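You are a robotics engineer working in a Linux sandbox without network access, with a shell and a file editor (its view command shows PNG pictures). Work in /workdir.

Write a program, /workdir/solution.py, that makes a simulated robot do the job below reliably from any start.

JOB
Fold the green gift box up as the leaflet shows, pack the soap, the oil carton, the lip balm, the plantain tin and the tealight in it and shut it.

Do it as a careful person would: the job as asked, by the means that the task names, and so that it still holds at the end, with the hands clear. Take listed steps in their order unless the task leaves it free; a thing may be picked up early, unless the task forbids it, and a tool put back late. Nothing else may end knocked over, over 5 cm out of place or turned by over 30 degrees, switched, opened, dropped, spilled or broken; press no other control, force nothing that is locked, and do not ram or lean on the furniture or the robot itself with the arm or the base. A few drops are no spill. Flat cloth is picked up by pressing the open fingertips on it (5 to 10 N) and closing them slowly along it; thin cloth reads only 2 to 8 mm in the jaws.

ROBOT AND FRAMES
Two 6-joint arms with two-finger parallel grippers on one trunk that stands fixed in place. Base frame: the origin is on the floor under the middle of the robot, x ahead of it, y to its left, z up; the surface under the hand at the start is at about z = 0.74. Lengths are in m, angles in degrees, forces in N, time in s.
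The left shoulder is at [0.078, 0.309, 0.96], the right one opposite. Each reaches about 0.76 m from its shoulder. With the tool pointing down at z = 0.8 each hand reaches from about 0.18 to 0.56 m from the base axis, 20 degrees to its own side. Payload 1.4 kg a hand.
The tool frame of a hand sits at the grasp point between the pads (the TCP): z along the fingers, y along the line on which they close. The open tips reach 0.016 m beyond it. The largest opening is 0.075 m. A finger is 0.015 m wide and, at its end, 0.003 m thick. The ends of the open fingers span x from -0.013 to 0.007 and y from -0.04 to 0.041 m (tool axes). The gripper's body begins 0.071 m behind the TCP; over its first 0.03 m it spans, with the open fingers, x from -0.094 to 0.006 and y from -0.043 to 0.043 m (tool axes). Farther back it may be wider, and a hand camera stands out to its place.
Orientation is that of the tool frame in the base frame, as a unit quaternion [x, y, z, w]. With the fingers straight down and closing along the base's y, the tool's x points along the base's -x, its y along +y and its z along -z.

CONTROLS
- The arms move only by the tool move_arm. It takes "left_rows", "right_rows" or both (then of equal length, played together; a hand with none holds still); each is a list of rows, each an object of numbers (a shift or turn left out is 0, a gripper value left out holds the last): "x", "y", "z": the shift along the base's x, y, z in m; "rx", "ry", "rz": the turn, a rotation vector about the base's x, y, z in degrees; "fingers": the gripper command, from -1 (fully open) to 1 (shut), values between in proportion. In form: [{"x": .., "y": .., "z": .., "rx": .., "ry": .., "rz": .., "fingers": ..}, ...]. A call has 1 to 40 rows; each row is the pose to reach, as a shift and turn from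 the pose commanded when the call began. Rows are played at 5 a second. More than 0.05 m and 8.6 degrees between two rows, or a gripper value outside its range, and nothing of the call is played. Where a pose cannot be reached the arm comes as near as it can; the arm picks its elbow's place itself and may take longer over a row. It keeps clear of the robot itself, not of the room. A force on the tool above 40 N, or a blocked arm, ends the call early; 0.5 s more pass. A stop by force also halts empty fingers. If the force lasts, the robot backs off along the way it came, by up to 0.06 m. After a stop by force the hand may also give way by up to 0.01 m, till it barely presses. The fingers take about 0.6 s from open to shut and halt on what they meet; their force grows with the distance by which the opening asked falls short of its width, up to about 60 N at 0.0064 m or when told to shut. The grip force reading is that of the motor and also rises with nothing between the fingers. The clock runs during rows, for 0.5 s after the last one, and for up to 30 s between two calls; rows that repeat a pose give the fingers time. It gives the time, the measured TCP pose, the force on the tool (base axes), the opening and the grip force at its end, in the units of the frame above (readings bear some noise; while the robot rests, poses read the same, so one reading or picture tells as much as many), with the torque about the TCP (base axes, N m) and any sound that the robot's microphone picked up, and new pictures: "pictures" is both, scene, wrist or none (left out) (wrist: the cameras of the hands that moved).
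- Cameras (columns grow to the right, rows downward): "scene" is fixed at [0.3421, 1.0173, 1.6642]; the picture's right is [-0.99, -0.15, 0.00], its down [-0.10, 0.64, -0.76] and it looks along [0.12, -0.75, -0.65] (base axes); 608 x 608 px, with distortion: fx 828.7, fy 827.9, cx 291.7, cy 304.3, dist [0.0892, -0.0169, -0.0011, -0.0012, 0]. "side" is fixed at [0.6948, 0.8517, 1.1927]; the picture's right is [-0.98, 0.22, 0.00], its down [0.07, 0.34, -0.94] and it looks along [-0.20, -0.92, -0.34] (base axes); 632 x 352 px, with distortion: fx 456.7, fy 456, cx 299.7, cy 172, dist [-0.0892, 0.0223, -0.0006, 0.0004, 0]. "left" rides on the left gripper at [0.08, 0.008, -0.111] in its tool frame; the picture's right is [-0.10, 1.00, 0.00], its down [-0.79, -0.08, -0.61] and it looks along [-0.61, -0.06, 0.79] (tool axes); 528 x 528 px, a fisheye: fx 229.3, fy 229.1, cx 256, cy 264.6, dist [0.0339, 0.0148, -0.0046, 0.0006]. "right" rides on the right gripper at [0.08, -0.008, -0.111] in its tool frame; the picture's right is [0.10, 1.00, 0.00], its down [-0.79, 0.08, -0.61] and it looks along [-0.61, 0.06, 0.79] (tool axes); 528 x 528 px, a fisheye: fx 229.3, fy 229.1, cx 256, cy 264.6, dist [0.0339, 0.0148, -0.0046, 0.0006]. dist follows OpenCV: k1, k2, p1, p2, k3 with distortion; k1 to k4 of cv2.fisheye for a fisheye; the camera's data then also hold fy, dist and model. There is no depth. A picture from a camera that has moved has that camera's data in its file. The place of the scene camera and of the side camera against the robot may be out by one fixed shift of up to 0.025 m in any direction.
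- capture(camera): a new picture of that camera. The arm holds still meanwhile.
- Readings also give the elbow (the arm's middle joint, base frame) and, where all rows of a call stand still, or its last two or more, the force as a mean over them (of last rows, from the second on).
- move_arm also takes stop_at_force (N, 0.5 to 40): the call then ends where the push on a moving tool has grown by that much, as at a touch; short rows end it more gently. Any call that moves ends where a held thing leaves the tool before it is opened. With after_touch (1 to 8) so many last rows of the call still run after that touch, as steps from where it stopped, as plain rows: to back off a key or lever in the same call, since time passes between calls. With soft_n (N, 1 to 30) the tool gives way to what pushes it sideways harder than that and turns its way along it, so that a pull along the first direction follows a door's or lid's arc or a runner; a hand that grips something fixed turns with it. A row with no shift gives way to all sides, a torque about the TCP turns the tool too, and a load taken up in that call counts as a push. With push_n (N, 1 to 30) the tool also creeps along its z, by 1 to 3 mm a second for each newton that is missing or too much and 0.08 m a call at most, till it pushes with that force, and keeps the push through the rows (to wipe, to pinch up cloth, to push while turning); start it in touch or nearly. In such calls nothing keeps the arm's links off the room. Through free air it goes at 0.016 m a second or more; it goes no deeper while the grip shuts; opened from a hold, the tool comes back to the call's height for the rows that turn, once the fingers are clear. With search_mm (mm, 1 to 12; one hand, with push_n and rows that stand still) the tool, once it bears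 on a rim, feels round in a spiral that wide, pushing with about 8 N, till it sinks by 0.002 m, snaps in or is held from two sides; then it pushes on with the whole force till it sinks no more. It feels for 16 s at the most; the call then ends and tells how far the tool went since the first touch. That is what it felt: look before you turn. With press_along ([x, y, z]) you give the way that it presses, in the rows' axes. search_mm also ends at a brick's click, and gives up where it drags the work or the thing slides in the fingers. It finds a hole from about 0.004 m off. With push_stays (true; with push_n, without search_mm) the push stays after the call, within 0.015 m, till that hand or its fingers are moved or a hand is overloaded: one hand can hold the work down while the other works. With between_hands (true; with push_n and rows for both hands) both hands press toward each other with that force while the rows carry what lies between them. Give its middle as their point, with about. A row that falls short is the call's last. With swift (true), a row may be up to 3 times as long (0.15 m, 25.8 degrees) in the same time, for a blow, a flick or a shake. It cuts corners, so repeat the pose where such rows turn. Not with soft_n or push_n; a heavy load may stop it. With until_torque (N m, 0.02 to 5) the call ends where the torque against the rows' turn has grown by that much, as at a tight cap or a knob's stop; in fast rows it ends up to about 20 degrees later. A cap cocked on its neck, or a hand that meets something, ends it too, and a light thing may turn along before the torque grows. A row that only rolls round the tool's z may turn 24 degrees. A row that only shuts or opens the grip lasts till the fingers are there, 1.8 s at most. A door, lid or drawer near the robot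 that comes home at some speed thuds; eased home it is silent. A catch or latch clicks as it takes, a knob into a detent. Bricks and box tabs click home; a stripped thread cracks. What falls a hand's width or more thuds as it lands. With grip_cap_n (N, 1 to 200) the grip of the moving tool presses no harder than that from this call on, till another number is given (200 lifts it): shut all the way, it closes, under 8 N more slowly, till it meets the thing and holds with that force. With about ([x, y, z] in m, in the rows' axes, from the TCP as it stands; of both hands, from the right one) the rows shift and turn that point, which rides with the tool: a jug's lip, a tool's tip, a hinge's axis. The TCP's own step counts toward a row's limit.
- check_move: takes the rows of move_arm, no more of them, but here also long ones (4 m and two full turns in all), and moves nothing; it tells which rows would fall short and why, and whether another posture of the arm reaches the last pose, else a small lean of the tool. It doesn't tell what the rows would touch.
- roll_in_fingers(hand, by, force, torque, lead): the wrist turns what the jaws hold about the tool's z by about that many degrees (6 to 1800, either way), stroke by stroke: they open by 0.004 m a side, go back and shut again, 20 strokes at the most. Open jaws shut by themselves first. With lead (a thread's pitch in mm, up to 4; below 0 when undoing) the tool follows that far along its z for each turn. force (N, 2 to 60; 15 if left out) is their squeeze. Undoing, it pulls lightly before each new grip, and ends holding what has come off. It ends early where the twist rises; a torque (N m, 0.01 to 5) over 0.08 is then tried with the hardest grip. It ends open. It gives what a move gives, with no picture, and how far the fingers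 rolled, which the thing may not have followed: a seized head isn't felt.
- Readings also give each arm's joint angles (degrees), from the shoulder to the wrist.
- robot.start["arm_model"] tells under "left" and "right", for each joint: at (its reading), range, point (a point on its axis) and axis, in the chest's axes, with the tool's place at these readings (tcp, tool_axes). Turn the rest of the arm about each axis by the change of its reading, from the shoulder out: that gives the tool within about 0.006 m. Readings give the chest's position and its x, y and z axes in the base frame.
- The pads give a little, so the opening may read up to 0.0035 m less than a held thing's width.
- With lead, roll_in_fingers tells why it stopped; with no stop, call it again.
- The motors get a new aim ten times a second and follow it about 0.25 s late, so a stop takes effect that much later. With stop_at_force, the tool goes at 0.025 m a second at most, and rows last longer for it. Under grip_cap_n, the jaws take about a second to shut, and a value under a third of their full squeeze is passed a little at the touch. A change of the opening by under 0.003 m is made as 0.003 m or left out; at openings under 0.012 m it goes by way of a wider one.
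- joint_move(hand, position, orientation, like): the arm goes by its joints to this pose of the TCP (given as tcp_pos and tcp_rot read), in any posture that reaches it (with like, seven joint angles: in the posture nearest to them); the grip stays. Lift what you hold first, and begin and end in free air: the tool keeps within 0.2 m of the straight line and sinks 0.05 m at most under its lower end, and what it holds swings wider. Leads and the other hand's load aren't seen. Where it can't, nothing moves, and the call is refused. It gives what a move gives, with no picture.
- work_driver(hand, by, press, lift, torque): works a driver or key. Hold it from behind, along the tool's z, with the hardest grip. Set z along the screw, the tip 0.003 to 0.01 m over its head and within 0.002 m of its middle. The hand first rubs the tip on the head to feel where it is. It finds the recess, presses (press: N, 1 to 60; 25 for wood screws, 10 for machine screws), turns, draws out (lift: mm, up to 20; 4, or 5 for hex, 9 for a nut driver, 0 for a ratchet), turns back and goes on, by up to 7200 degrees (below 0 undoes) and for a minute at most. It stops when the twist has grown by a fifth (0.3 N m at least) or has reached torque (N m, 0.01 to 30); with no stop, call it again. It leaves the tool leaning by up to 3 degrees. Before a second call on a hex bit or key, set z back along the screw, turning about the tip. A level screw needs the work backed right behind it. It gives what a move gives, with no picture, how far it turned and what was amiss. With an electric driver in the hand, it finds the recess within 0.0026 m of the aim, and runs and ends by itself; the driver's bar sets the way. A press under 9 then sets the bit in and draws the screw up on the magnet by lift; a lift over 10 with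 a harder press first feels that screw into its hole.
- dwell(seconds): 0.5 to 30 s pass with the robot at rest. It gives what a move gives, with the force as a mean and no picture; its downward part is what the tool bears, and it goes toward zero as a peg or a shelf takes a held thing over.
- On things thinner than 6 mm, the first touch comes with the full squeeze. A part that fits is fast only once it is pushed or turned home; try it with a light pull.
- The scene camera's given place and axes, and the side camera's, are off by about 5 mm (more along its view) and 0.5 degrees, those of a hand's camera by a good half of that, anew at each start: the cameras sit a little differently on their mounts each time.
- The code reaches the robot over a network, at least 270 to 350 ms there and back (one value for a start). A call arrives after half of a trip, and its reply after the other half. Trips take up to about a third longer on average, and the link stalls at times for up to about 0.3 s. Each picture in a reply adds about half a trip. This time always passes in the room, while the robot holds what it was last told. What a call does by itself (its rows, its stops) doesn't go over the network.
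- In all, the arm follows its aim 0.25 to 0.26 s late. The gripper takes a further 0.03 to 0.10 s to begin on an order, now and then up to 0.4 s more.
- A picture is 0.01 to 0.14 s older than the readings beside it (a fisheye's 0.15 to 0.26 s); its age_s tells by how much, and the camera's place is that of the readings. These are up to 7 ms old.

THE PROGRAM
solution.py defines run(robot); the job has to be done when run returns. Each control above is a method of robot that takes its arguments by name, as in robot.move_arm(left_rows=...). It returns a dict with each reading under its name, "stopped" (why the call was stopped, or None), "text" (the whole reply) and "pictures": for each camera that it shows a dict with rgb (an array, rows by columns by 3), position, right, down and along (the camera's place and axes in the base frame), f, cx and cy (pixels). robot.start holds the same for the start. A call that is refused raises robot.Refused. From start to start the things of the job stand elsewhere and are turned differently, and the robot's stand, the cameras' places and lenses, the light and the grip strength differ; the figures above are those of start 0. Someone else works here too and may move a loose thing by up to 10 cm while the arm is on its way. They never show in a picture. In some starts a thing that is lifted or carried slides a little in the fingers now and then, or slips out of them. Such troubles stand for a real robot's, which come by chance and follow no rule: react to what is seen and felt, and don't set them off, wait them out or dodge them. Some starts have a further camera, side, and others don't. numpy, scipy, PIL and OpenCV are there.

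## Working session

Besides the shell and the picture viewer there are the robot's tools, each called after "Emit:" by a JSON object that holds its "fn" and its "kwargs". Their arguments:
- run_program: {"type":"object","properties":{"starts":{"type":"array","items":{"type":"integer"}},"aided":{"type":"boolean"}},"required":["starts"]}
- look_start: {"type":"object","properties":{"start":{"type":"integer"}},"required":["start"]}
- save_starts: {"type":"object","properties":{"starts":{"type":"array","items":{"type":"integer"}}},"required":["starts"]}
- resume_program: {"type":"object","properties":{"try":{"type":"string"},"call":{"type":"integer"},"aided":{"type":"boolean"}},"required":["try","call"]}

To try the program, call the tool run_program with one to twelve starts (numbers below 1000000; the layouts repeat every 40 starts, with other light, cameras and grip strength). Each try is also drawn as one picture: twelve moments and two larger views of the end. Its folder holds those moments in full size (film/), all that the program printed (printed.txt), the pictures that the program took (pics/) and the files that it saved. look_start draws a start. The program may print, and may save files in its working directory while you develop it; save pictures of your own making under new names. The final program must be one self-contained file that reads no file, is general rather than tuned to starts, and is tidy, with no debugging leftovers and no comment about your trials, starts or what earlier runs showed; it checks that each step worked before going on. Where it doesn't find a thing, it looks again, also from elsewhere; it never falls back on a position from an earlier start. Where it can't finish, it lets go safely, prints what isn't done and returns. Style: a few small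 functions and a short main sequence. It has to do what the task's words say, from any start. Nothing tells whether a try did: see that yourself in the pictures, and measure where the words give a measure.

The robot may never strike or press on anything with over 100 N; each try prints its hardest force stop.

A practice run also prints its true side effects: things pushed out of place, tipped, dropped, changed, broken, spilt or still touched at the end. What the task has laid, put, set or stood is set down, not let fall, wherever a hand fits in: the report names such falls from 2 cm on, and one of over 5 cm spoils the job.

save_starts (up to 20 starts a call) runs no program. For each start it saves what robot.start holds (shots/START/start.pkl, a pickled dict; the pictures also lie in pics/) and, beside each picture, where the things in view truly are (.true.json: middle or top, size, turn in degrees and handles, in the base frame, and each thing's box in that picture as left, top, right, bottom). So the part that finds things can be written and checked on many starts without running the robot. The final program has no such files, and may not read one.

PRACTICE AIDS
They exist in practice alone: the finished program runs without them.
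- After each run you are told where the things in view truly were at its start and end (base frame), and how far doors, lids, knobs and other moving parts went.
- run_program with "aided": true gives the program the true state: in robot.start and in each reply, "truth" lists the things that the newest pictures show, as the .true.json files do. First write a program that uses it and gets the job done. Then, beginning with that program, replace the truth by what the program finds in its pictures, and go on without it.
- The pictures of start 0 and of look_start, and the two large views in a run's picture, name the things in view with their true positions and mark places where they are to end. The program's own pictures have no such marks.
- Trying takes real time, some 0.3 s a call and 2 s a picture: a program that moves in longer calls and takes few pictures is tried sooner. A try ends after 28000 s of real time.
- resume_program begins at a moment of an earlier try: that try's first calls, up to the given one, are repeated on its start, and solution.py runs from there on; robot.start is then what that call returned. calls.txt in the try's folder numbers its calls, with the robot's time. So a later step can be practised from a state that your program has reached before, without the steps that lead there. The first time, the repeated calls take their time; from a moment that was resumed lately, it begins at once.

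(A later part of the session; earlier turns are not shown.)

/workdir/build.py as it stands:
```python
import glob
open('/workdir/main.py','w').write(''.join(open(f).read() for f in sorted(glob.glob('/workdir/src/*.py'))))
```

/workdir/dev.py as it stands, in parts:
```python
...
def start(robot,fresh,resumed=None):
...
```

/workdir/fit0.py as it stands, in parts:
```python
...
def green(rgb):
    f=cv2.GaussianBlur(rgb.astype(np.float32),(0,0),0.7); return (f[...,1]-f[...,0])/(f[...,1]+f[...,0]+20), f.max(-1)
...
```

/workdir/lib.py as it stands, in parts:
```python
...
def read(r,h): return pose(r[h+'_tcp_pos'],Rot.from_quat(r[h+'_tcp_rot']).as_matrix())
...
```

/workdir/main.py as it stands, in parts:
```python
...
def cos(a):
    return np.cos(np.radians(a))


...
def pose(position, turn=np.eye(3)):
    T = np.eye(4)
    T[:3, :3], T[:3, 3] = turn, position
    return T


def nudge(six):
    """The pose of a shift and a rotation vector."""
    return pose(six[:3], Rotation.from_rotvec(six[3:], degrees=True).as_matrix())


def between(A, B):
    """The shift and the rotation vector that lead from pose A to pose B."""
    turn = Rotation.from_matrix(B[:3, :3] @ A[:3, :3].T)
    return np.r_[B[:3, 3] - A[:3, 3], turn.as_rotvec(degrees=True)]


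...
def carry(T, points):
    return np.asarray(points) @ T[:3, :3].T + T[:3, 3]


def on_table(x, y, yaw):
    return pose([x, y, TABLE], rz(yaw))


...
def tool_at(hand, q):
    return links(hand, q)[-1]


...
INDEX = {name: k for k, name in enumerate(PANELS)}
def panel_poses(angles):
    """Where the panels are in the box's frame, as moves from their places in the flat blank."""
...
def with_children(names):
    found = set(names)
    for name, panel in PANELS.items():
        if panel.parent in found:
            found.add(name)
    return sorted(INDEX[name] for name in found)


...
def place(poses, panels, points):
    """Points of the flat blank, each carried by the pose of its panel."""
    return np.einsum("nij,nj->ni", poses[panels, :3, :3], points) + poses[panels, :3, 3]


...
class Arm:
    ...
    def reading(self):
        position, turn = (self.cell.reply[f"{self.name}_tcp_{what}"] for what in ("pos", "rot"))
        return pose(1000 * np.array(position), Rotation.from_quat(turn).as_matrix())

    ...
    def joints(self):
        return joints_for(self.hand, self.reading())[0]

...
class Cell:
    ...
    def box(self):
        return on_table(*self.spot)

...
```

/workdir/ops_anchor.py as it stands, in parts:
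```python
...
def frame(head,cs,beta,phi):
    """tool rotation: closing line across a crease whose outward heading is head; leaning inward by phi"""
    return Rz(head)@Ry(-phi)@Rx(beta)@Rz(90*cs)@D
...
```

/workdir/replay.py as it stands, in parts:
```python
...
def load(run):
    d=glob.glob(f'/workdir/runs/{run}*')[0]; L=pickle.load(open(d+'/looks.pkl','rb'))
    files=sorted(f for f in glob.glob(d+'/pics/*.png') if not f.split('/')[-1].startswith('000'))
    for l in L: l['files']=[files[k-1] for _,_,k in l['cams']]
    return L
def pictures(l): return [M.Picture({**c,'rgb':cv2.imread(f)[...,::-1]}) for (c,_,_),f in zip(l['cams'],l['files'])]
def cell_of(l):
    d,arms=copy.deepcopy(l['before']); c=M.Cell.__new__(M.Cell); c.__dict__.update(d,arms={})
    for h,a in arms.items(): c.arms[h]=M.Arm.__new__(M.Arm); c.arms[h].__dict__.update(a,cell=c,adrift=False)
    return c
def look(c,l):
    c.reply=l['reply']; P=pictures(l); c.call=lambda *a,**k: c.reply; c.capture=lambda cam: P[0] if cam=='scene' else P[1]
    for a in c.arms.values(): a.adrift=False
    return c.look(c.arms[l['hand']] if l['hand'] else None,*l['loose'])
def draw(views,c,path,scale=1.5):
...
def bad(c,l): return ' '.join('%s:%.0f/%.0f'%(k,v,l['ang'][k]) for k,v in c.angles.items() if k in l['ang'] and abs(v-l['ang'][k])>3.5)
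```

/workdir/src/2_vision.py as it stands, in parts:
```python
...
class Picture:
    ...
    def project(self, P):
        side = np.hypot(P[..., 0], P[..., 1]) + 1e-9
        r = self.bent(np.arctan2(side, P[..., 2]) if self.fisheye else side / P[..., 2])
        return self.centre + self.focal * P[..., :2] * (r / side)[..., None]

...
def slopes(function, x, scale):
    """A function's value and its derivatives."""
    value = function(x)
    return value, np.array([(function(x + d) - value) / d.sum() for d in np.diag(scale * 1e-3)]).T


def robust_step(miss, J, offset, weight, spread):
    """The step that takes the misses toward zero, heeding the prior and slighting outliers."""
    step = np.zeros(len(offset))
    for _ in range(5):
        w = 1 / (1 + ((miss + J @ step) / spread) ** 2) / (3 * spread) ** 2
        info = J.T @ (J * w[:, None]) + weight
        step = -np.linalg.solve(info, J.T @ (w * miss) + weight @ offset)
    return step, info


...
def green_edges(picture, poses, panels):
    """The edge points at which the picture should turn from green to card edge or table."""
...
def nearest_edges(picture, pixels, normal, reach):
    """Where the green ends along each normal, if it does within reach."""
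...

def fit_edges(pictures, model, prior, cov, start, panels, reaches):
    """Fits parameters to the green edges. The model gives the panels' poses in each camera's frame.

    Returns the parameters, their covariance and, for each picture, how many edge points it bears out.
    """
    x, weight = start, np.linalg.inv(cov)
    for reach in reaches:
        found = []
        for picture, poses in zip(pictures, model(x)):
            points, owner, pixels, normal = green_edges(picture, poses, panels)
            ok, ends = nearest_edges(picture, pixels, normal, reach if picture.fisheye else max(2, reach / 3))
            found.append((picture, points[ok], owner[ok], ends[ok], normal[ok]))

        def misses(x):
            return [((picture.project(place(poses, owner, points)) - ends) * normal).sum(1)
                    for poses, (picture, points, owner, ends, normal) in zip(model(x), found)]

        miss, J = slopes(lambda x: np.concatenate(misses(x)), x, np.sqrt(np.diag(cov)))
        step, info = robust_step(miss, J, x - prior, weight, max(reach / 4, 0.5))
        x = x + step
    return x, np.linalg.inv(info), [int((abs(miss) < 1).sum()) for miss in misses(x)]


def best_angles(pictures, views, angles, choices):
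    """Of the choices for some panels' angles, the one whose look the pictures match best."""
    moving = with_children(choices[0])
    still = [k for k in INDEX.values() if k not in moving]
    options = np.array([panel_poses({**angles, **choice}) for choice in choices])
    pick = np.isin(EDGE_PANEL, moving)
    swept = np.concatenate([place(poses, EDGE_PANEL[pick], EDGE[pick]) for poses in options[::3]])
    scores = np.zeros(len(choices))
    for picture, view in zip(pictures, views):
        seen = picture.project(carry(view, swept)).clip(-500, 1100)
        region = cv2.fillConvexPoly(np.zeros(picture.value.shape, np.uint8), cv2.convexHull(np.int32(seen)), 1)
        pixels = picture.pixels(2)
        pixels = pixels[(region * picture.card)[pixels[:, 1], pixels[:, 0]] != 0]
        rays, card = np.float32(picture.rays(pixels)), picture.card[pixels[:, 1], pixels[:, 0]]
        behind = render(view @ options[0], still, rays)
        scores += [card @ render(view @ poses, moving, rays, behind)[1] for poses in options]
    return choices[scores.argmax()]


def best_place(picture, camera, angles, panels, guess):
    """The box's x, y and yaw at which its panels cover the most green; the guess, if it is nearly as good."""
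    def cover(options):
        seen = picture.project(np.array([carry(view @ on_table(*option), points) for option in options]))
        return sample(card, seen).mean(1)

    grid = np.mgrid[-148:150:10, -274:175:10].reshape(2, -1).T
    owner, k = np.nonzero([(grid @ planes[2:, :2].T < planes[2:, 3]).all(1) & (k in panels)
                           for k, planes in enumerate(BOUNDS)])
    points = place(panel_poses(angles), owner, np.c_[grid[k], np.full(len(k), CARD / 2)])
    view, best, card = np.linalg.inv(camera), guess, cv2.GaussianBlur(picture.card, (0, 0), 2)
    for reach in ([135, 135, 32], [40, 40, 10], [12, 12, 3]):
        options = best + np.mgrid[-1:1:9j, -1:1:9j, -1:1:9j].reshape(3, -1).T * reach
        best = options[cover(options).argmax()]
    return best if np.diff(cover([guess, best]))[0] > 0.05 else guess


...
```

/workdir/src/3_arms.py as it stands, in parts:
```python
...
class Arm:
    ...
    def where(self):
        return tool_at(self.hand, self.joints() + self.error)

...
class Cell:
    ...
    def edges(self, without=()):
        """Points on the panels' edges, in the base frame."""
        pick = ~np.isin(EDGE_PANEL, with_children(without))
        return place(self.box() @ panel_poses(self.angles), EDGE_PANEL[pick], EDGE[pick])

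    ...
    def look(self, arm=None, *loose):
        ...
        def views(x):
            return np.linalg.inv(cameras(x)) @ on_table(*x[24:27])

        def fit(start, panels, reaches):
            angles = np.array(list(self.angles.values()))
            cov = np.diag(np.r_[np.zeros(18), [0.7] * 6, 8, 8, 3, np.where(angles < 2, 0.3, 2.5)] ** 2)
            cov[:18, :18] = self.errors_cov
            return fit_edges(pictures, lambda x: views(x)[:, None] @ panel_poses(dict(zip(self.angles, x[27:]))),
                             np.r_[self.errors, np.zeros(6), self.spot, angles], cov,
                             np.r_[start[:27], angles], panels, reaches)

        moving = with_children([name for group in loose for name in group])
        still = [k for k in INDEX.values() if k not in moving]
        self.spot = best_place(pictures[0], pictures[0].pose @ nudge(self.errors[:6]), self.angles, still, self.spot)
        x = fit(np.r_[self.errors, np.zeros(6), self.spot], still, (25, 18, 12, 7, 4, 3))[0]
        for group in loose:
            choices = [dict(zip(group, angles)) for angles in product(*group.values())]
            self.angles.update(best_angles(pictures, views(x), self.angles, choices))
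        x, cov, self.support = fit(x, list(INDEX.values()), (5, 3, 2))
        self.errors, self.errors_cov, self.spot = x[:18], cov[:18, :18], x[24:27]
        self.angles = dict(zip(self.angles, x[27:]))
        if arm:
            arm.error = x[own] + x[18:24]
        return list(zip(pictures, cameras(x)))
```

```bash
cd /workdir; python3 - <<'E'
import re
p='src/2_vision.py'; s=open(p).read()
old=s[s.index('def fit_edges'):s.index('def best_angles')]
new='''def fit_edges(pictures, model, prior, cov, start, panels, reaches):
    """Fits parameters to the green edges. The model gives the panels' poses in each camera's frame.

    Each of reaches is one round: how many pixels off the edges may be in each picture.
    Returns the parameters, their covariance and, for each picture, how many edge points it bears out.
    """
    x, weight = start, np.linalg.inv(cov)
    for round_ in reaches:
        found = []
        for picture, poses, reach in zip(pictures, model(x), round_):
            points, owner, pixels, normal = green_edges(picture, poses, panels)
            ok, ends = nearest_edges(picture, pixels, normal, reach)
            found.append((picture, points[ok], owner[ok], ends[ok], normal[ok] * 2 / reach))

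        def misses(x):
            return [((picture.project(place(poses, owner, points)) - ends) * normal).sum(1)
                    for poses, (picture, points, owner, ends, normal) in zip(model(x), found)]

        miss, J = slopes(lambda x: np.concatenate(misses(x)), x, np.sqrt(np.diag(cov)))
        step, info = robust_step(miss, J, x - prior, weight, 0.5)
        x = x + step
    return x, np.linalg.inv(info), [int((abs(miss) < 1).sum()) for miss in misses(x)]


'''
s=s.replace(old,new)
s=s.replace('''    """The box's x, y and yaw at which its panels cover the most green; the guess, if it is nearly as good."""''','''    """The box's x, y and yaw, not far from a guess, at which its panels cover the most green."""''')
s=s.replace("    return best if np.diff(cover([guess, best]))[0] > 0.05 else guess\n","    return best\n")
open(p,'w').write(s)
p='src/3_arms.py'; s=open(p).read()
old=s[s.index('        def fit(start, panels, reaches):'):s.index('        for group in loose:')]
new='''        def fit(start, panels, reaches):
            angles = np.array(list(self.angles.values()))
            lying = panel_poses(self.angles)[1:, 2, 2] > cos(2)
            cov = np.diag(np.r_[np.zeros(18), [0.7] * 6, 15, 15, 5, np.where(lying, 0.3, 2.5)] ** 2)
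            cov[:18, :18] = self.errors_cov
            return fit_edges(pictures, lambda x: views(x)[:, None] @ panel_poses(dict(zip(self.angles, x[27:]))),
                             np.r_[self.errors, np.zeros(6), start[24:27], angles], cov,
                             np.r_[start[:27], angles], panels, reaches)

        moving = with_children([name for group in loose for name in group])
        still = [k for k in INDEX.values() if k not in moving]
        greenest = best_place(pictures[0], pictures[0].pose @ nudge(self.errors[:6]), self.angles, still, self.spot)
        x = max((fit(np.r_[self.errors, np.zeros(6), spot], still, ([12], [12], [8], [5], [3], [2]))
                 for spot in (self.spot, greenest)), key=lambda result: result[2])[0]
        x = fit(x, still, [(2, reach) for reach in (25, 18, 12, 7, 4, 3)])[0]
'''
s=s.replace(old,new).replace("list(INDEX.values()), (5, 3, 2))","list(INDEX.values()), ((3, 5), (2, 3), (2, 2)))")
open(p,'w').write(s)
E
python3 build.py; cat > /tmp/chain.py <<'E'
from replay import *
import time
for run in sys.argv[1:]:
    L=load(run); prev=None; print('==',run); t0=time.time()
    for l in L:
        c=cell_of(l)
        if prev:
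            c.errors,c.errors_cov=prev.errors,prev.errors_cov
            if c.spot[1]!=0: c.spot=prev.spot
            c.angles=dict(prev.angles)
        v=look(c,l); prev=c; h=l['hand']
        print(l['n'],h,c.support,c.spot-l['box'],c.arms[h].error if h else '',c.errors[:3],bad(c,l))
    print((time.time()-t0)/len(L))
E
PYTHONPATH=$PYTHONPATH:/workdir python3 /tmp/chain.py 069_start25
```

```text
== 069_start25
3 None [230] [-8.6 19.5  0.8]  [0.4 7.7 8. ] 
4 None [231] [-8.6 19.7  0.8]  [0.4 7.9 8.3] 
8 -1 [230, 134] [4.2 7.9 0.8] [-1.  -0.5 -0.5 -1.9  3.4 -2.9] [-5.7 -2.  20.9] 
12 1 [231, 162] [-10.6  -4.5   0. ] [2.2 1.3 1.3 2.3 0.5 2.7] [ 0.6 -5.9 25. ] 
17 1 [231, 166] [-13.4  -4.5  -0.1] [0.6 0.2 0.9 3.1 1.7 1.4] [ 1.2 -5.3 24.4] 
27 1 [231, 140] [-14.1  -4.6  -0.1] [ 0.8 -0.   1.1  3.6  1.4  1.5] [ 1.1 -5.2 24.3] 
37 1 [232, 141] [-14.5  -4.6  -0.1] [0.8 0.2 1.1 3.6 1.6 1.6] [ 1.  -5.1 24.3] 
42 1 [188, 166] [-17.6  -7.3  -0.2] [-0.4  0.4  1.5  4.2  1.3  0.1] [ 5.3 -5.6 25.1] 
52 1 [145, 154] [-18.3  -7.7  -0.9] [-0.5  0.5  1.6  3.8  1.2  0.3] [ 6.1 -5.5 25.2] 
56 1 [144, 177] [-18.9  -7.9  -0.9] [-0.3  0.3  1.6  4.   1.1  0.1] [ 6.3 -5.3 25.2] 
65 1 [151, 168] [-19.9  -7.5  -0.5] [-0.5  0.4  1.6  4.   1.   0.2] [ 6.6 -5.2 25.3] 
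69 1 [152, 174] [-20.2  -7.6  -0.5] [-0.2  0.4  1.5  4.1  1.3  0.2] [ 6.7 -5.2 25.4] 
78 1 [145, 162] [-20.5  -7.8  -0.6] [-0.5  0.5  1.6  4.1  1.   0.2] [ 6.8 -5.2 25.4] 
84 -1 [198, 93] [-19.3  -7.9  -0.7] [ 0.6 -1.7  0.4 -1.1  1.2 -4.7] [ 5.  -5.5 25.7] 
90 -1 [219, 99] [-16.7  -6.1  -0.9] [ 1.3 -1.1  0.4 -2.7  0.4 -3.9] [ 1.4 -6.5 26.4] near front ear:3/-1
94 -1 [198, 105] [-16.   -6.2  -1. ] [ 1.4 -1.6  0.7 -2.6  0.6 -3.8] [-0.3 -6.9 26.8] near front ear:4/-1
100 -1 [211, 104] [-15.8  -7.2  -1.3] [ 1.6 -1.4  0.7 -2.9  0.6 -3.4] [-2.  -7.3 27.2] near front ear:4/-1
104 -1 [197, 103] [-15.3  -7.3  -1.3] [ 1.6 -1.5  0.8 -2.9  0.8 -3.4] [-2.8 -7.5 27.4] near front ear:4/-1
110 -1 [210, 102] [-15.8  -6.8  -1.5] [ 1.8 -1.4  0.9 -3.1  0.8 -3.3] [-3.5 -7.7 27.6] near front ear:4/-1
115 -1 [169, 65] [-15.4  -6.9  -1.5] [ 2.5 -0.7  1.4 -3.3  2.7 -3.6] [-4.4 -8.  27.7] near front ear:5/-1
125 -1 [177, 61] [-14.9  -7.3  -0.9] [ 2.7 -0.9  1.6 -3.4  2.5 -3.6] [-5.1 -8.2 27.7] near side:80/76 near front ear:5/-1
129 -1 [189, 62] [-14.6  -7.4  -1. ] [ 2.5 -1.   1.8 -3.4  2.4 -3.5] [-5.6 -8.4 27.8] near side:80/76 near front ear:5/-1
139 -1 [205, 59] [-13.9  -6.5  -1.6] [ 2.7 -1.   1.8 -3.5  2.5 -3.4] [-6.  -8.5 27.9] near side:80/76 near front ear:5/-1
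143 -1 [189, 68] [-13.7  -6.4  -1.6] [ 2.9 -1.   1.9 -3.8  2.6 -3. ] [-6.7 -8.7 28. ] near side:81/76 near front ear:5/-1
153 -1 [195, 72] [-14.   -7.1  -0.9] [ 2.9 -1.1  2.  -4.   2.7 -3.1] [-7.3 -8.8 28.1] near side:81/76 near front ear:5/-1
163 -1 [198, 70] [-14.1  -6.6  -1. ] [ 2.9 -1.2  2.1 -4.   2.9 -3. ] [-7.8 -8.9 28.3] near side:82/76 near front ear:5/-1
173 -1 [201, 68] [-13.7  -6.3  -1.4] [ 2.9 -1.2  2.2 -4.1  2.9 -3. ] [-8.2 -9.  28.4] near side:82/76 near front ear:5/-1
177 -1 [206, 65] [-13.5  -6.5  -1.4] [ 2.6 -1.3  2.3 -4.   2.8 -3.1] [-8.6 -9.1 28.4] near side:82/76 near front ear:5/-1
187 -1 [201, 64] [-13.5  -6.2  -0.7] [ 3.  -1.2  2.4 -4.2  2.7 -2.9] [-9.  -9.3 28.5] near side:81/76 near front ear:5/-1
192 1 [214, 121] [-15.   -5.9  -0.3] [-0.6  0.7  0.3  4.8  1.4  0.4] [-9.1 -9.3 28.5] near side:80/76 near front ear:5/-1
202 1 [203, 123] [-14.8  -6.3  -0.3] [-0.3  0.8  0.3  4.6  1.4  0.3] [-9.2 -9.3 28.6] near side:81/76 near front ear:5/-1
207 -1 [184, 58] [-12.7  -6.5  -0.9] [ 3.3 -1.3  2.6 -3.5  2.3 -2.5] [-9.7 -9.4 28.8] near front ear:5/-1
216 -1 [130, 81] [-12.   -6.9  -1.2] [ 2.9 -1.   2.3 -4.4  2.8 -2.5] [-10.2  -9.6  29.1] near front ear:4/-1 far side:2/36
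221 1 [175, 62] [-12.9  -6.5  -1.1] [-1.2  0.6  0.1  4.5  1.7  0.2] [-10.2  -9.6  29.1] far side:3/36
230 1 [191, 91] [-12.   -6.2  -1. ] [-0.8  0.8  0.3  4.7  1.2  0.3] [-10.3  -9.7  29.1] 
239 1 [191, 83] [-11.9  -5.6  -1.7] [-0.9  0.8  0.2  4.6  1.3  0.4] [-10.3  -9.6  29.1] 
1.8525036109818354
```

```bash
cd /workdir; cat > /tmp/a.py <<'E'
from replay import *
L=load('069_start25'); ims=[]
for l in L:
    if l['n'] in (42,115):
        c=cell_of(l); v=look(c,l); print(l['n'],c.support,c.spot-l['box']); draw(v[1:],c,'v/a.png',1.6); im=cv2.imread('v/a.png')
        a=c.arms[l['hand']]; p=v[1][0]; w=1000*l['reply'][a.name+'_width']
        for g in (1,-1):
            for q in p.project(M.carry(np.linalg.inv(a.mount),(M.FINGER_OUTLINE+[0,w/2,0])*[1,g,1])): cv2.circle(im,tuple(np.int32(np.round((q+.5)*1.6-.5))),2,(255,255,0),-1)
        print(M.between(np.linalg.inv(a.reading())@p.pose,a.mount))
        ims.append(im)
cv2.imwrite('v/a.png',np.hstack(ims))
E
PYTHONPATH=$PYTHONPATH:/workdir python3 /tmp/a.py
```

```text
42 [188, 165] [-14.1  -6.3  -0.2]
[ 5.2  1.  -6.7 -0.1 -0.2 -0.2]
115 [165, 60] [-13.4  -4.9  -1.5]
[-1.6  1.8  5.6  0.2  0.  -0.1]
```

View /workdir/v/a.png

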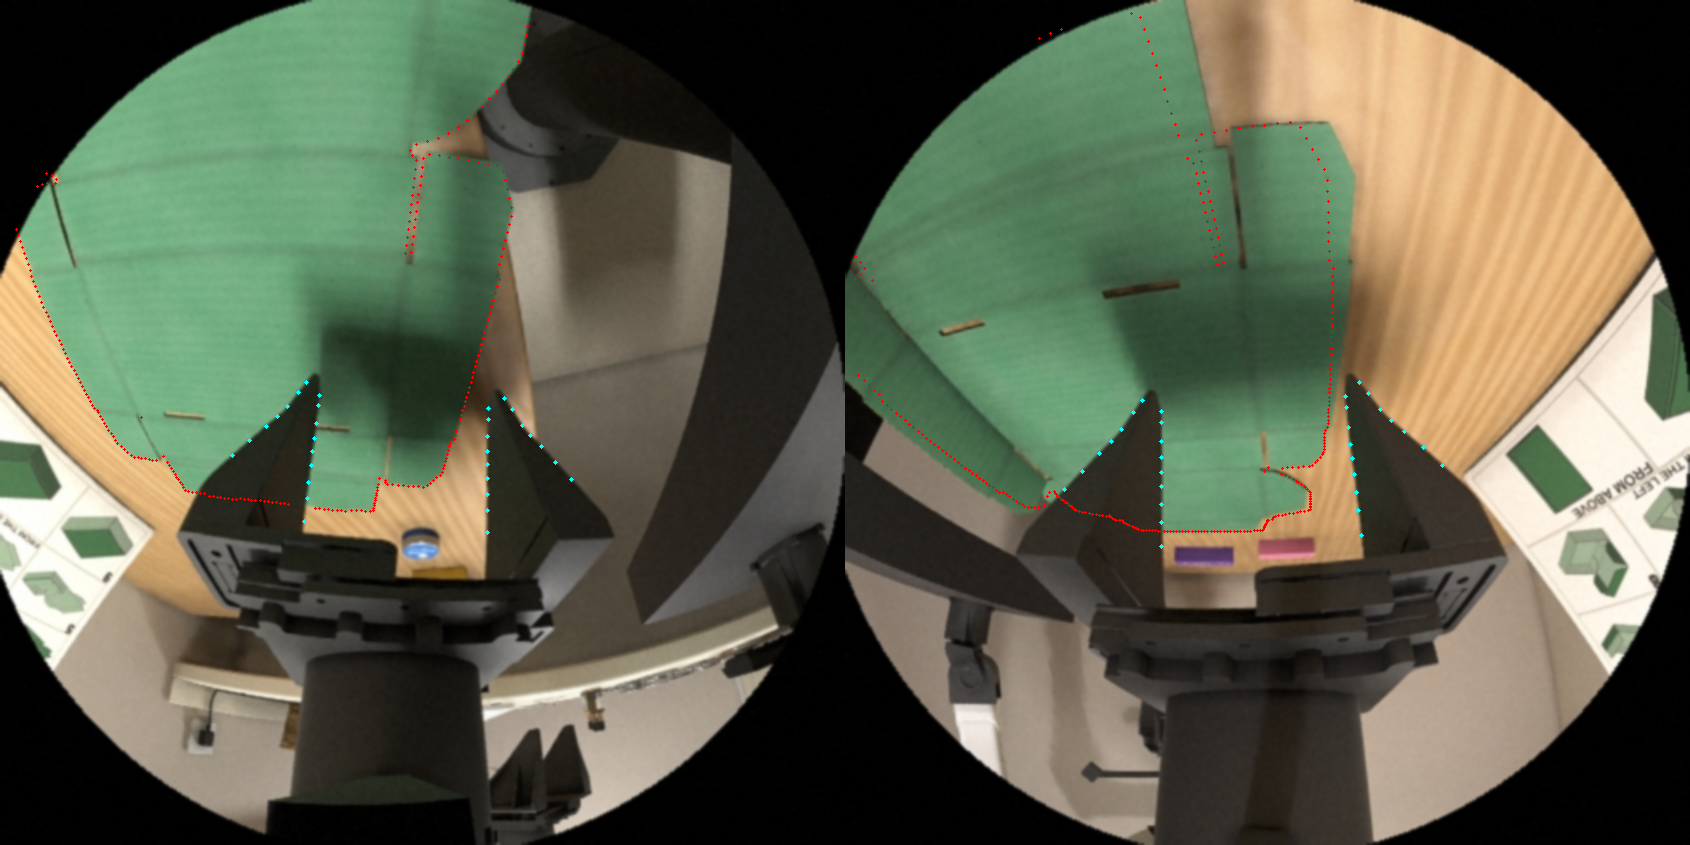

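```bash
cd /workdir; python3 - <<'E'
p='src/2_vision.py'; s=open(p).read()
s=s.replace("w = 1 / (1 + ((miss + J @ step) / spread) ** 2) / (3 * spread) ** 2","w = 1 / (1 + ((miss + J @ step) / spread) ** 2) / (4.5 * spread)")
s=s.replace("ends[ok], normal[ok] * 2 / reach))","ends[ok], normal[ok]))")
s=s.replace("""        step, info = robust_step(miss, J, x - prior, weight, 0.5)
""","""        spread = np.concatenate([np.full(len(entry[1]), reach / 4) for entry, reach in zip(found, round_)])
        step, info = robust_step(miss, J, x - prior, weight, spread)
""")
open(p,'w').write(s)
E
sed -i 's|/ (4.5 \* spread)|/ 2.25|' src/2_vision.py; python3 build.py;  PYTHONPATH=$PYTHONPATH:/workdir python3 /tmp/chain.py 069_start25
```

```text
== 069_start25
3 None [230] [-8.6 19.5  0.8]  [0.4 7.7 8. ] 
4 None [231] [-8.6 19.7  0.8]  [0.4 7.9 8.3] 
8 -1 [230, 135] [4.4 8.  0.8] [-1.  -0.5 -0.5 -1.9  3.4 -2.9] [-5.9 -1.9 20.8] 
12 1 [231, 160] [-10.8  -4.8   0. ] [2.2 1.2 1.3 2.3 0.5 2.7] [ 0.8 -6.  25.2] 
17 1 [231, 168] [-13.6  -4.7  -0.1] [0.6 0.2 0.9 3.1 1.7 1.4] [ 1.3 -5.4 24.5] 
27 1 [231, 141] [-14.3  -4.8  -0.1] [ 0.8 -0.   1.1  3.6  1.4  1.5] [ 1.3 -5.3 24.4] 
37 1 [233, 140] [-14.6  -4.8  -0.1] [0.8 0.2 1.2 3.6 1.6 1.5] [ 1.2 -5.2 24.4] 
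42 1 [189, 164] [-17.7  -7.4  -0.2] [-0.4  0.4  1.5  4.1  1.3  0.2] [ 5.2 -5.7 25.1] 
52 1 [150, 157] [-18.5  -7.8  -0.9] [-0.6  0.5  1.7  3.8  1.   0.1] [ 6.1 -5.5 25.2] 
56 1 [150, 179] [-19.1  -7.9  -0.9] [-0.3  0.3  1.7  3.9  1.1  0.1] [ 6.3 -5.4 25.2] 
65 1 [152, 168] [-20.1  -7.7  -0.5] [-0.5  0.5  1.7  3.9  1.   0.2] [ 6.6 -5.3 25.3] 
69 1 [152, 174] [-20.3  -7.7  -0.5] [-0.2  0.4  1.5  4.1  1.3  0.2] [ 6.8 -5.3 25.4] 
78 1 [145, 163] [-20.7  -7.9  -0.6] [-0.5  0.4  1.6  4.   1.   0.2] [ 6.8 -5.2 25.4] 
84 -1 [197, 106] [-19.1  -7.7  -0.8] [ 1.2 -1.2  0.5 -2.2  1.3 -5.1] [ 3.8 -5.6 25.7] 
90 -1 [221, 101] [-16.6  -6.1  -1. ] [ 1.3 -1.1  0.6 -3.1  0.4 -4. ] [ 0.7 -6.5 26.4] near front ear:3/-1
94 -1 [197, 157] [-12.5  -7.   -1.4] [ 3.7 -2.3  0.5 -1.3  2.   0.2] [-8.8 -8.9 29.3] 
100 -1 [207, 158] [-11.9  -7.8  -1.7] [ 3.5 -1.3 -0.2 -1.6  2.2  0.1] [-12.   -9.4  30. ] 
104 -1 [192, 165] [-11.   -7.9  -1.8] [ 3.8 -1.1 -0.3 -1.7  2.6  0.4] [-14.5  -9.9  30.5] 
110 -1 [209, 169] [-11.2  -7.2  -2. ] [ 3.9 -0.7 -0.6 -1.9  2.7  0.5] [-16.1 -10.3  30.8] 
115 -1 [115, 126] [-10.2  -7.2  -2.2] [ 3.3 -0.8  0.6 -1.7  3.2  0.2] [-17.3 -10.4  31. ] 
125 -1 [78, 144] [-6.3 -7.2 -2.4] [ 3.6 -0.7  0.5 -2.3  3.6 -0.6] [-18.3 -10.5  31.3] 
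129 -1 [194, 129] [-9.7 -8.3 -1.5] [ 3.5 -0.8  0.7 -2.2  3.4  0.4] [-19.1 -10.7  31.5] 
139 -1 [222, 129] [-8.6 -7.4 -2.2] [ 4.6  0.1  0.9 -4.5  3.8  0.9] [-21.4 -11.5  32.1] 
143 -1 [182, 153] [-8.4 -7.5 -2.2] [ 3.9 -1.1  1.3 -2.8  3.5  0.4] [-22.2 -11.7  32.2] near front ear:3/-1
153 -1 [201, 152] [-9.  -8.1 -1.6] [ 3.9 -1.2  1.4 -2.8  3.6  0.3] [-23.  -11.8  32.5] near front ear:4/-1
163 -1 [208, 157] [-8.9 -7.7 -1.7] [ 3.9 -1.2  1.5 -2.9  3.7  0.4] [-23.6 -11.8  32.7] near front ear:5/-1
173 -1 [205, 157] [-8.5 -7.4 -2. ] [ 3.9 -1.3  1.6 -2.9  3.7  0.3] [-24.2 -11.9  32.9] near front ear:5/-1
177 -1 [224, 141] [-8.4 -7.5 -2. ] [ 3.6 -1.3  1.4 -3.   4.1  0.3] [-24.7 -12.   33.1] near front ear:5/-1
187 -1 [218, 134] [-8.7 -6.6 -1.4] [ 4.6 -0.2  1.4 -5.   3.9  0.8] [-25.9 -12.3  33.5] near side:79/76 near front ear:5/-1
192 1 [212, 121] [-9.2 -6.6 -1. ] [-1.2  1.2 -0.7  5.   1.5  0.6] [-25.9 -12.4  33.5] near side:80/76 near front ear:5/-1
202 1 [187, 125] [-8.4 -7.3 -1.1] [-1.   1.3 -0.8  4.9  1.4  0.5] [-25.9 -12.5  33.5] near side:80/76 near front ear:5/-1
207 -1 [185, 127] [-6.9 -7.9 -1.6] [ 4.  -1.1  1.7 -3.3  3.3  0.2] [-26.5 -12.8  33.9] near front ear:5/-1
216 -1 [162, 143] [-6.9 -8.3 -2. ] [ 3.9 -0.9  1.6 -3.4  3.5  0.1] [-27.1 -13.1  34.2] near front ear:4/-1
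221 1 [188, 111] [-7.1 -7.8 -1.7] [-1.3  1.3 -0.7  4.8  1.3  0.4] [-27.1 -13.1  34.3] 
230 1 [190, 91] [-6.  -7.5 -1.7] [-1.5  1.3 -0.7  4.9  1.3  0.3] [-27.1 -13.1  34.3] 
239 1 [190, 83] [-5.8 -6.8 -2.4] [-1.5  1.2 -0.7  4.7  1.5  0.4] [-27.1 -13.   34.3] 
1.8790219558609857
```

```bash
cd /workdir; cat > /tmp/true_err.py <<'E'
from replay import *
for run in sys.argv[1:]:
    L=load(run); print('==',run); last={}
    for l in L:
        if not l['hand']: continue
        c=cell_of(l); c.reply=l['reply']; a=c.arms[l['hand']]; P=pictures(l); q=a.joints(); box=M.on_table(*l['box']); PP=M.panel_poses(l['ang'])
        def model(x): return (np.linalg.inv(M.tool_at(a.hand,q+x)@a.mount)@box@PP)[None]
        best=max((M.fit_edges(P[1:],model,np.zeros(6),np.eye(6)*16,s,list(M.INDEX.values()),[[r] for r in (30,25,18,12,7,4,3,2,2)]) for s in (np.zeros(6),last.get(a.hand,a.error))),key=lambda r:r[2])
        last[a.hand]=best[0]
        def m2(x): return (np.linalg.inv(P[0].pose@M.nudge(x))@box@PP)[None]
        s=M.fit_edges(P[:1],m2,np.zeros(6),np.diag([15,15,15,.6,.6,.6])**2,last.get(0,c.errors[:6]),list(M.INDEX.values()),[[r] for r in (20,12,7,4,3,2,2)]); last[0]=s[0]
        print(l['n'],a.hand,best[2],best[0],'q',np.round(q),'scene',s[2],s[0])
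E
PYTHONPATH=$PYTHONPATH:/workdir python3 /tmp/true_err.py 069_start25
```

```text
== 069_start25
8 -1 [135] [ 0.1 -1.5  0.5 -2.   3.4 -2.5] q [-34.   9. 100.  72.  90.  -4.] scene [231] [-9.3 -6.3 24.3 -0.2  0.4  0.5]
12 1 [164] [ 4.2  3.2 -1.1  3.1  0.5  4.7] q [-34.   8. 101.  71.  90.  -4.] scene [230] [-9.2 -6.7 24.  -0.3  0.4  0.5]
17 1 [168] [ 1.2  2.7 -3.8  4.8  2.   1.9] q [ 6. 41. 82. 53. 90. 12.] scene [229] [-9.4 -6.7 24.1 -0.3  0.4  0.5]
27 1 [140] [ 1.8  1.7 -3.   4.6  1.9  2.6] q [-5. 53. 61. 62. 88. -5.] scene [229] [-9.4 -6.5 24.3 -0.3  0.4  0.5]
37 1 [140] [ 1.9  2.1 -3.   4.5  2.   2.7] q [-5. 53. 61. 62. 88. -6.] scene [230] [-9.2 -6.8 24.2 -0.3  0.4  0.5]
42 1 [165] [-1.7  4.8 -6.7  7.9  1.1 -1.3] q [60. 54. 60. 52. 87. -6.] scene [188] [-6.6 -5.1 23.5 -0.2  0.3  0.5]
52 1 [156] [-2.1  4.  -4.9  6.7  0.6 -2.2] q [62. 52. 62. 50. 88. -4.] scene [150] [-0.2 -4.1 25.2 -0.2 -0.   0.1]
56 1 [179] [-1.9  3.8 -4.6  6.7  0.8 -2.3] q [61. 47. 73. 46. 88. -5.] scene [152] [ 0.  -4.1 24.8 -0.2 -0.   0.1]
65 1 [167] [-2.2  4.1 -4.9  6.8  0.7 -2. ] q [62. 46. 73. 45. 88. -4.] scene [148] [-3.6 -6.7 24.4 -0.2  0.2  0.3]
69 1 [168] [-1.8  3.9 -4.7  6.8  0.7 -1.7] q [60. 44. 78. 33. 86. -7.] scene [147] [-3.6 -7.1 24.1 -0.3  0.2  0.3]
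78 1 [157] [-2.   4.2 -5.1  7.   0.6 -1.8] q [60. 44. 78. 33. 86. -7.] scene [146] [-3.  -6.4 24.7 -0.2  0.1  0.2]
84 -1 [166] [ 3.9 -1.5  2.6 -6.   4.4  2.7] q [ 44.  21. 117.  45.  86. -66.] scene [189] [10.  -5.5 15.9 -0.2 -0.4  0.4]
90 -1 [173] [ 3.3 -0.5  1.1 -4.5  4.7  1.8] q [ 59.  36.  94.  53.  88. -26.] scene [238] [ 1.8 -8.9 20.7 -0.4 -0.   0.2]
94 -1 [177] [ 3.4 -0.4  0.9 -4.2  4.5  1.9] q [ 60.  31. 102.  51.  88. -24.] scene [225] [ 2.3 -9.4 19.5 -0.4 -0.   0.3]
100 -1 [172] [ 3.2 -0.8  1.4 -4.7  4.6  1.7] q [ 57.  36.  94.  53.  87. -27.] scene [209] [ 4.  -8.3 22.1 -0.4 -0.1  0.1]
104 -1 [175] [ 3.3 -0.7  1.3 -4.6  4.6  1.9] q [ 59.  35.  96.  52.  87. -26.] scene [207] [  5.1 -11.3  16.   -0.5  -0.2   0.1]
110 -1 [165] [ 3.3 -0.7  1.3 -4.6  4.6  1.9] q [ 56.  36.  94.  53.  87. -28.] scene [208] [ 5.4 -7.7 23.2 -0.3 -0.2 -0. ]
115 -1 [160] [ 2.4 -4.3  7.8 -8.6  4.9  1.3] q [ 29.  53.  67.  54.  71. -54.] scene [177] [  6.2 -10.4  17.3  -0.4  -0.2   0.1]
125 -1 [166] [ 2.7 -4.2  7.3 -8.1  5.   0.6] q [ 29.  51.  67.  52.  71. -54.] scene [182] [ -1.2 -10.5  17.   -0.4   0.1   0.5]
129 -1 [164] [ 2.5 -4.   7.1 -8.   4.8  0.5] q [ 32.  53.  65.  53.  71. -48.] scene [202] [ -0.8 -10.2  17.1  -0.4   0.1   0.5]
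139 -1 [161] [ 2.8 -4.3  7.6 -8.4  5.2  1.2] q [ 32.  53.  64.  52.  72. -51.] scene [208] [ 9.  -9.6 17.3 -0.4 -0.3  0.1]
143 -1 [160] [ 2.6 -2.8  4.6 -5.4  4.2  1.2] q [ 31.  52.  65.  59.  79. -50.] scene [191] [  9.6 -10.4  15.6  -0.4  -0.3   0.1]
153 -1 [165] [ 2.7 -3.5  6.  -6.7  4.5  0.6] q [ 30.  53.  63.  60.  79. -53.] scene [189] [ -0.  -11.3  16.   -0.5   0.    0.5]
163 -1 [162] [ 2.6 -2.4  3.8 -4.9  4.3  0.7] q [ 31.  52.  66.  59.  79. -50.] scene [187] [  1.5 -10.9  16.3  -0.4  -0.    0.4]
173 -1 [163] [ 2.6 -2.9  4.8 -5.6  4.5  1. ] q [ 31.  52.  65.  59.  79. -50.] scene [194] [  6.2 -10.3  16.3  -0.4  -0.2   0.3]
177 -1 [161] [ 2.5 -3.9  7.  -7.9  5.1  0.9] q [ 32.  52.  65.  53.  72. -49.] scene [211] [  6.4 -10.6  15.9  -0.4  -0.2   0.2]
187 -1 [162] [ 2.8 -3.9  7.  -8.   4.8  0.3] q [ 32.  53.  64.  53.  72. -50.] scene [201] [ -5.1 -11.6  16.6  -0.4   0.3   0.7]
192 1 [123] [-0.4  3.1 -4.6  6.1  2.6  0.3] q [ 35.  49.  66.  53.  80. -60.] scene [188] [-3.4 -9.3 20.4 -0.3  0.2  0.5]
202 1 [122] [-0.1  3.3 -4.7  6.1  2.5  0.2] q [ 35.  50.  67.  53.  80. -61.] scene [184] [-1.4 -9.8 18.3 -0.4  0.1  0.4]
207 -1 [127] [ 2.6 -3.   5.6 -5.9  3.7  0.5] q [ 37.  65.  42.  77.  87. -45.] scene [189] [ -0.7 -10.4  16.1  -0.4   0.1   0.6]
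216 -1 [146] [ 2.5 -3.3  6.2 -6.2  3.9  0.7] q [ 36.  64.  42.  76.  87. -46.] scene [173] [  2.8 -10.5  15.8  -0.5  -0.1   0.2]
221 1 [104] [-1.5  2.1 -2.   3.9  0.6 -1.6] q [ 43.  58.  52.  65.  89. -55.] scene [175] [  4.1 -11.4  15.7  -0.5  -0.1   0.3]
230 1 [84] [-2.2  1.7 -0.6  2.9 -0.6 -2.1] q [ 43.  60.  48.  67.  89. -55.] scene [192] [  1.1 -13.4  13.5  -0.6   0.    0.3]
239 1 [79] [-2.2  2.4 -1.9  3.5 -0.6 -2.4] q [ 43.  59.  50.  65.  89. -55.] scene [183] [  9.5 -13.7  12.3  -0.6  -0.3   0. ]
```

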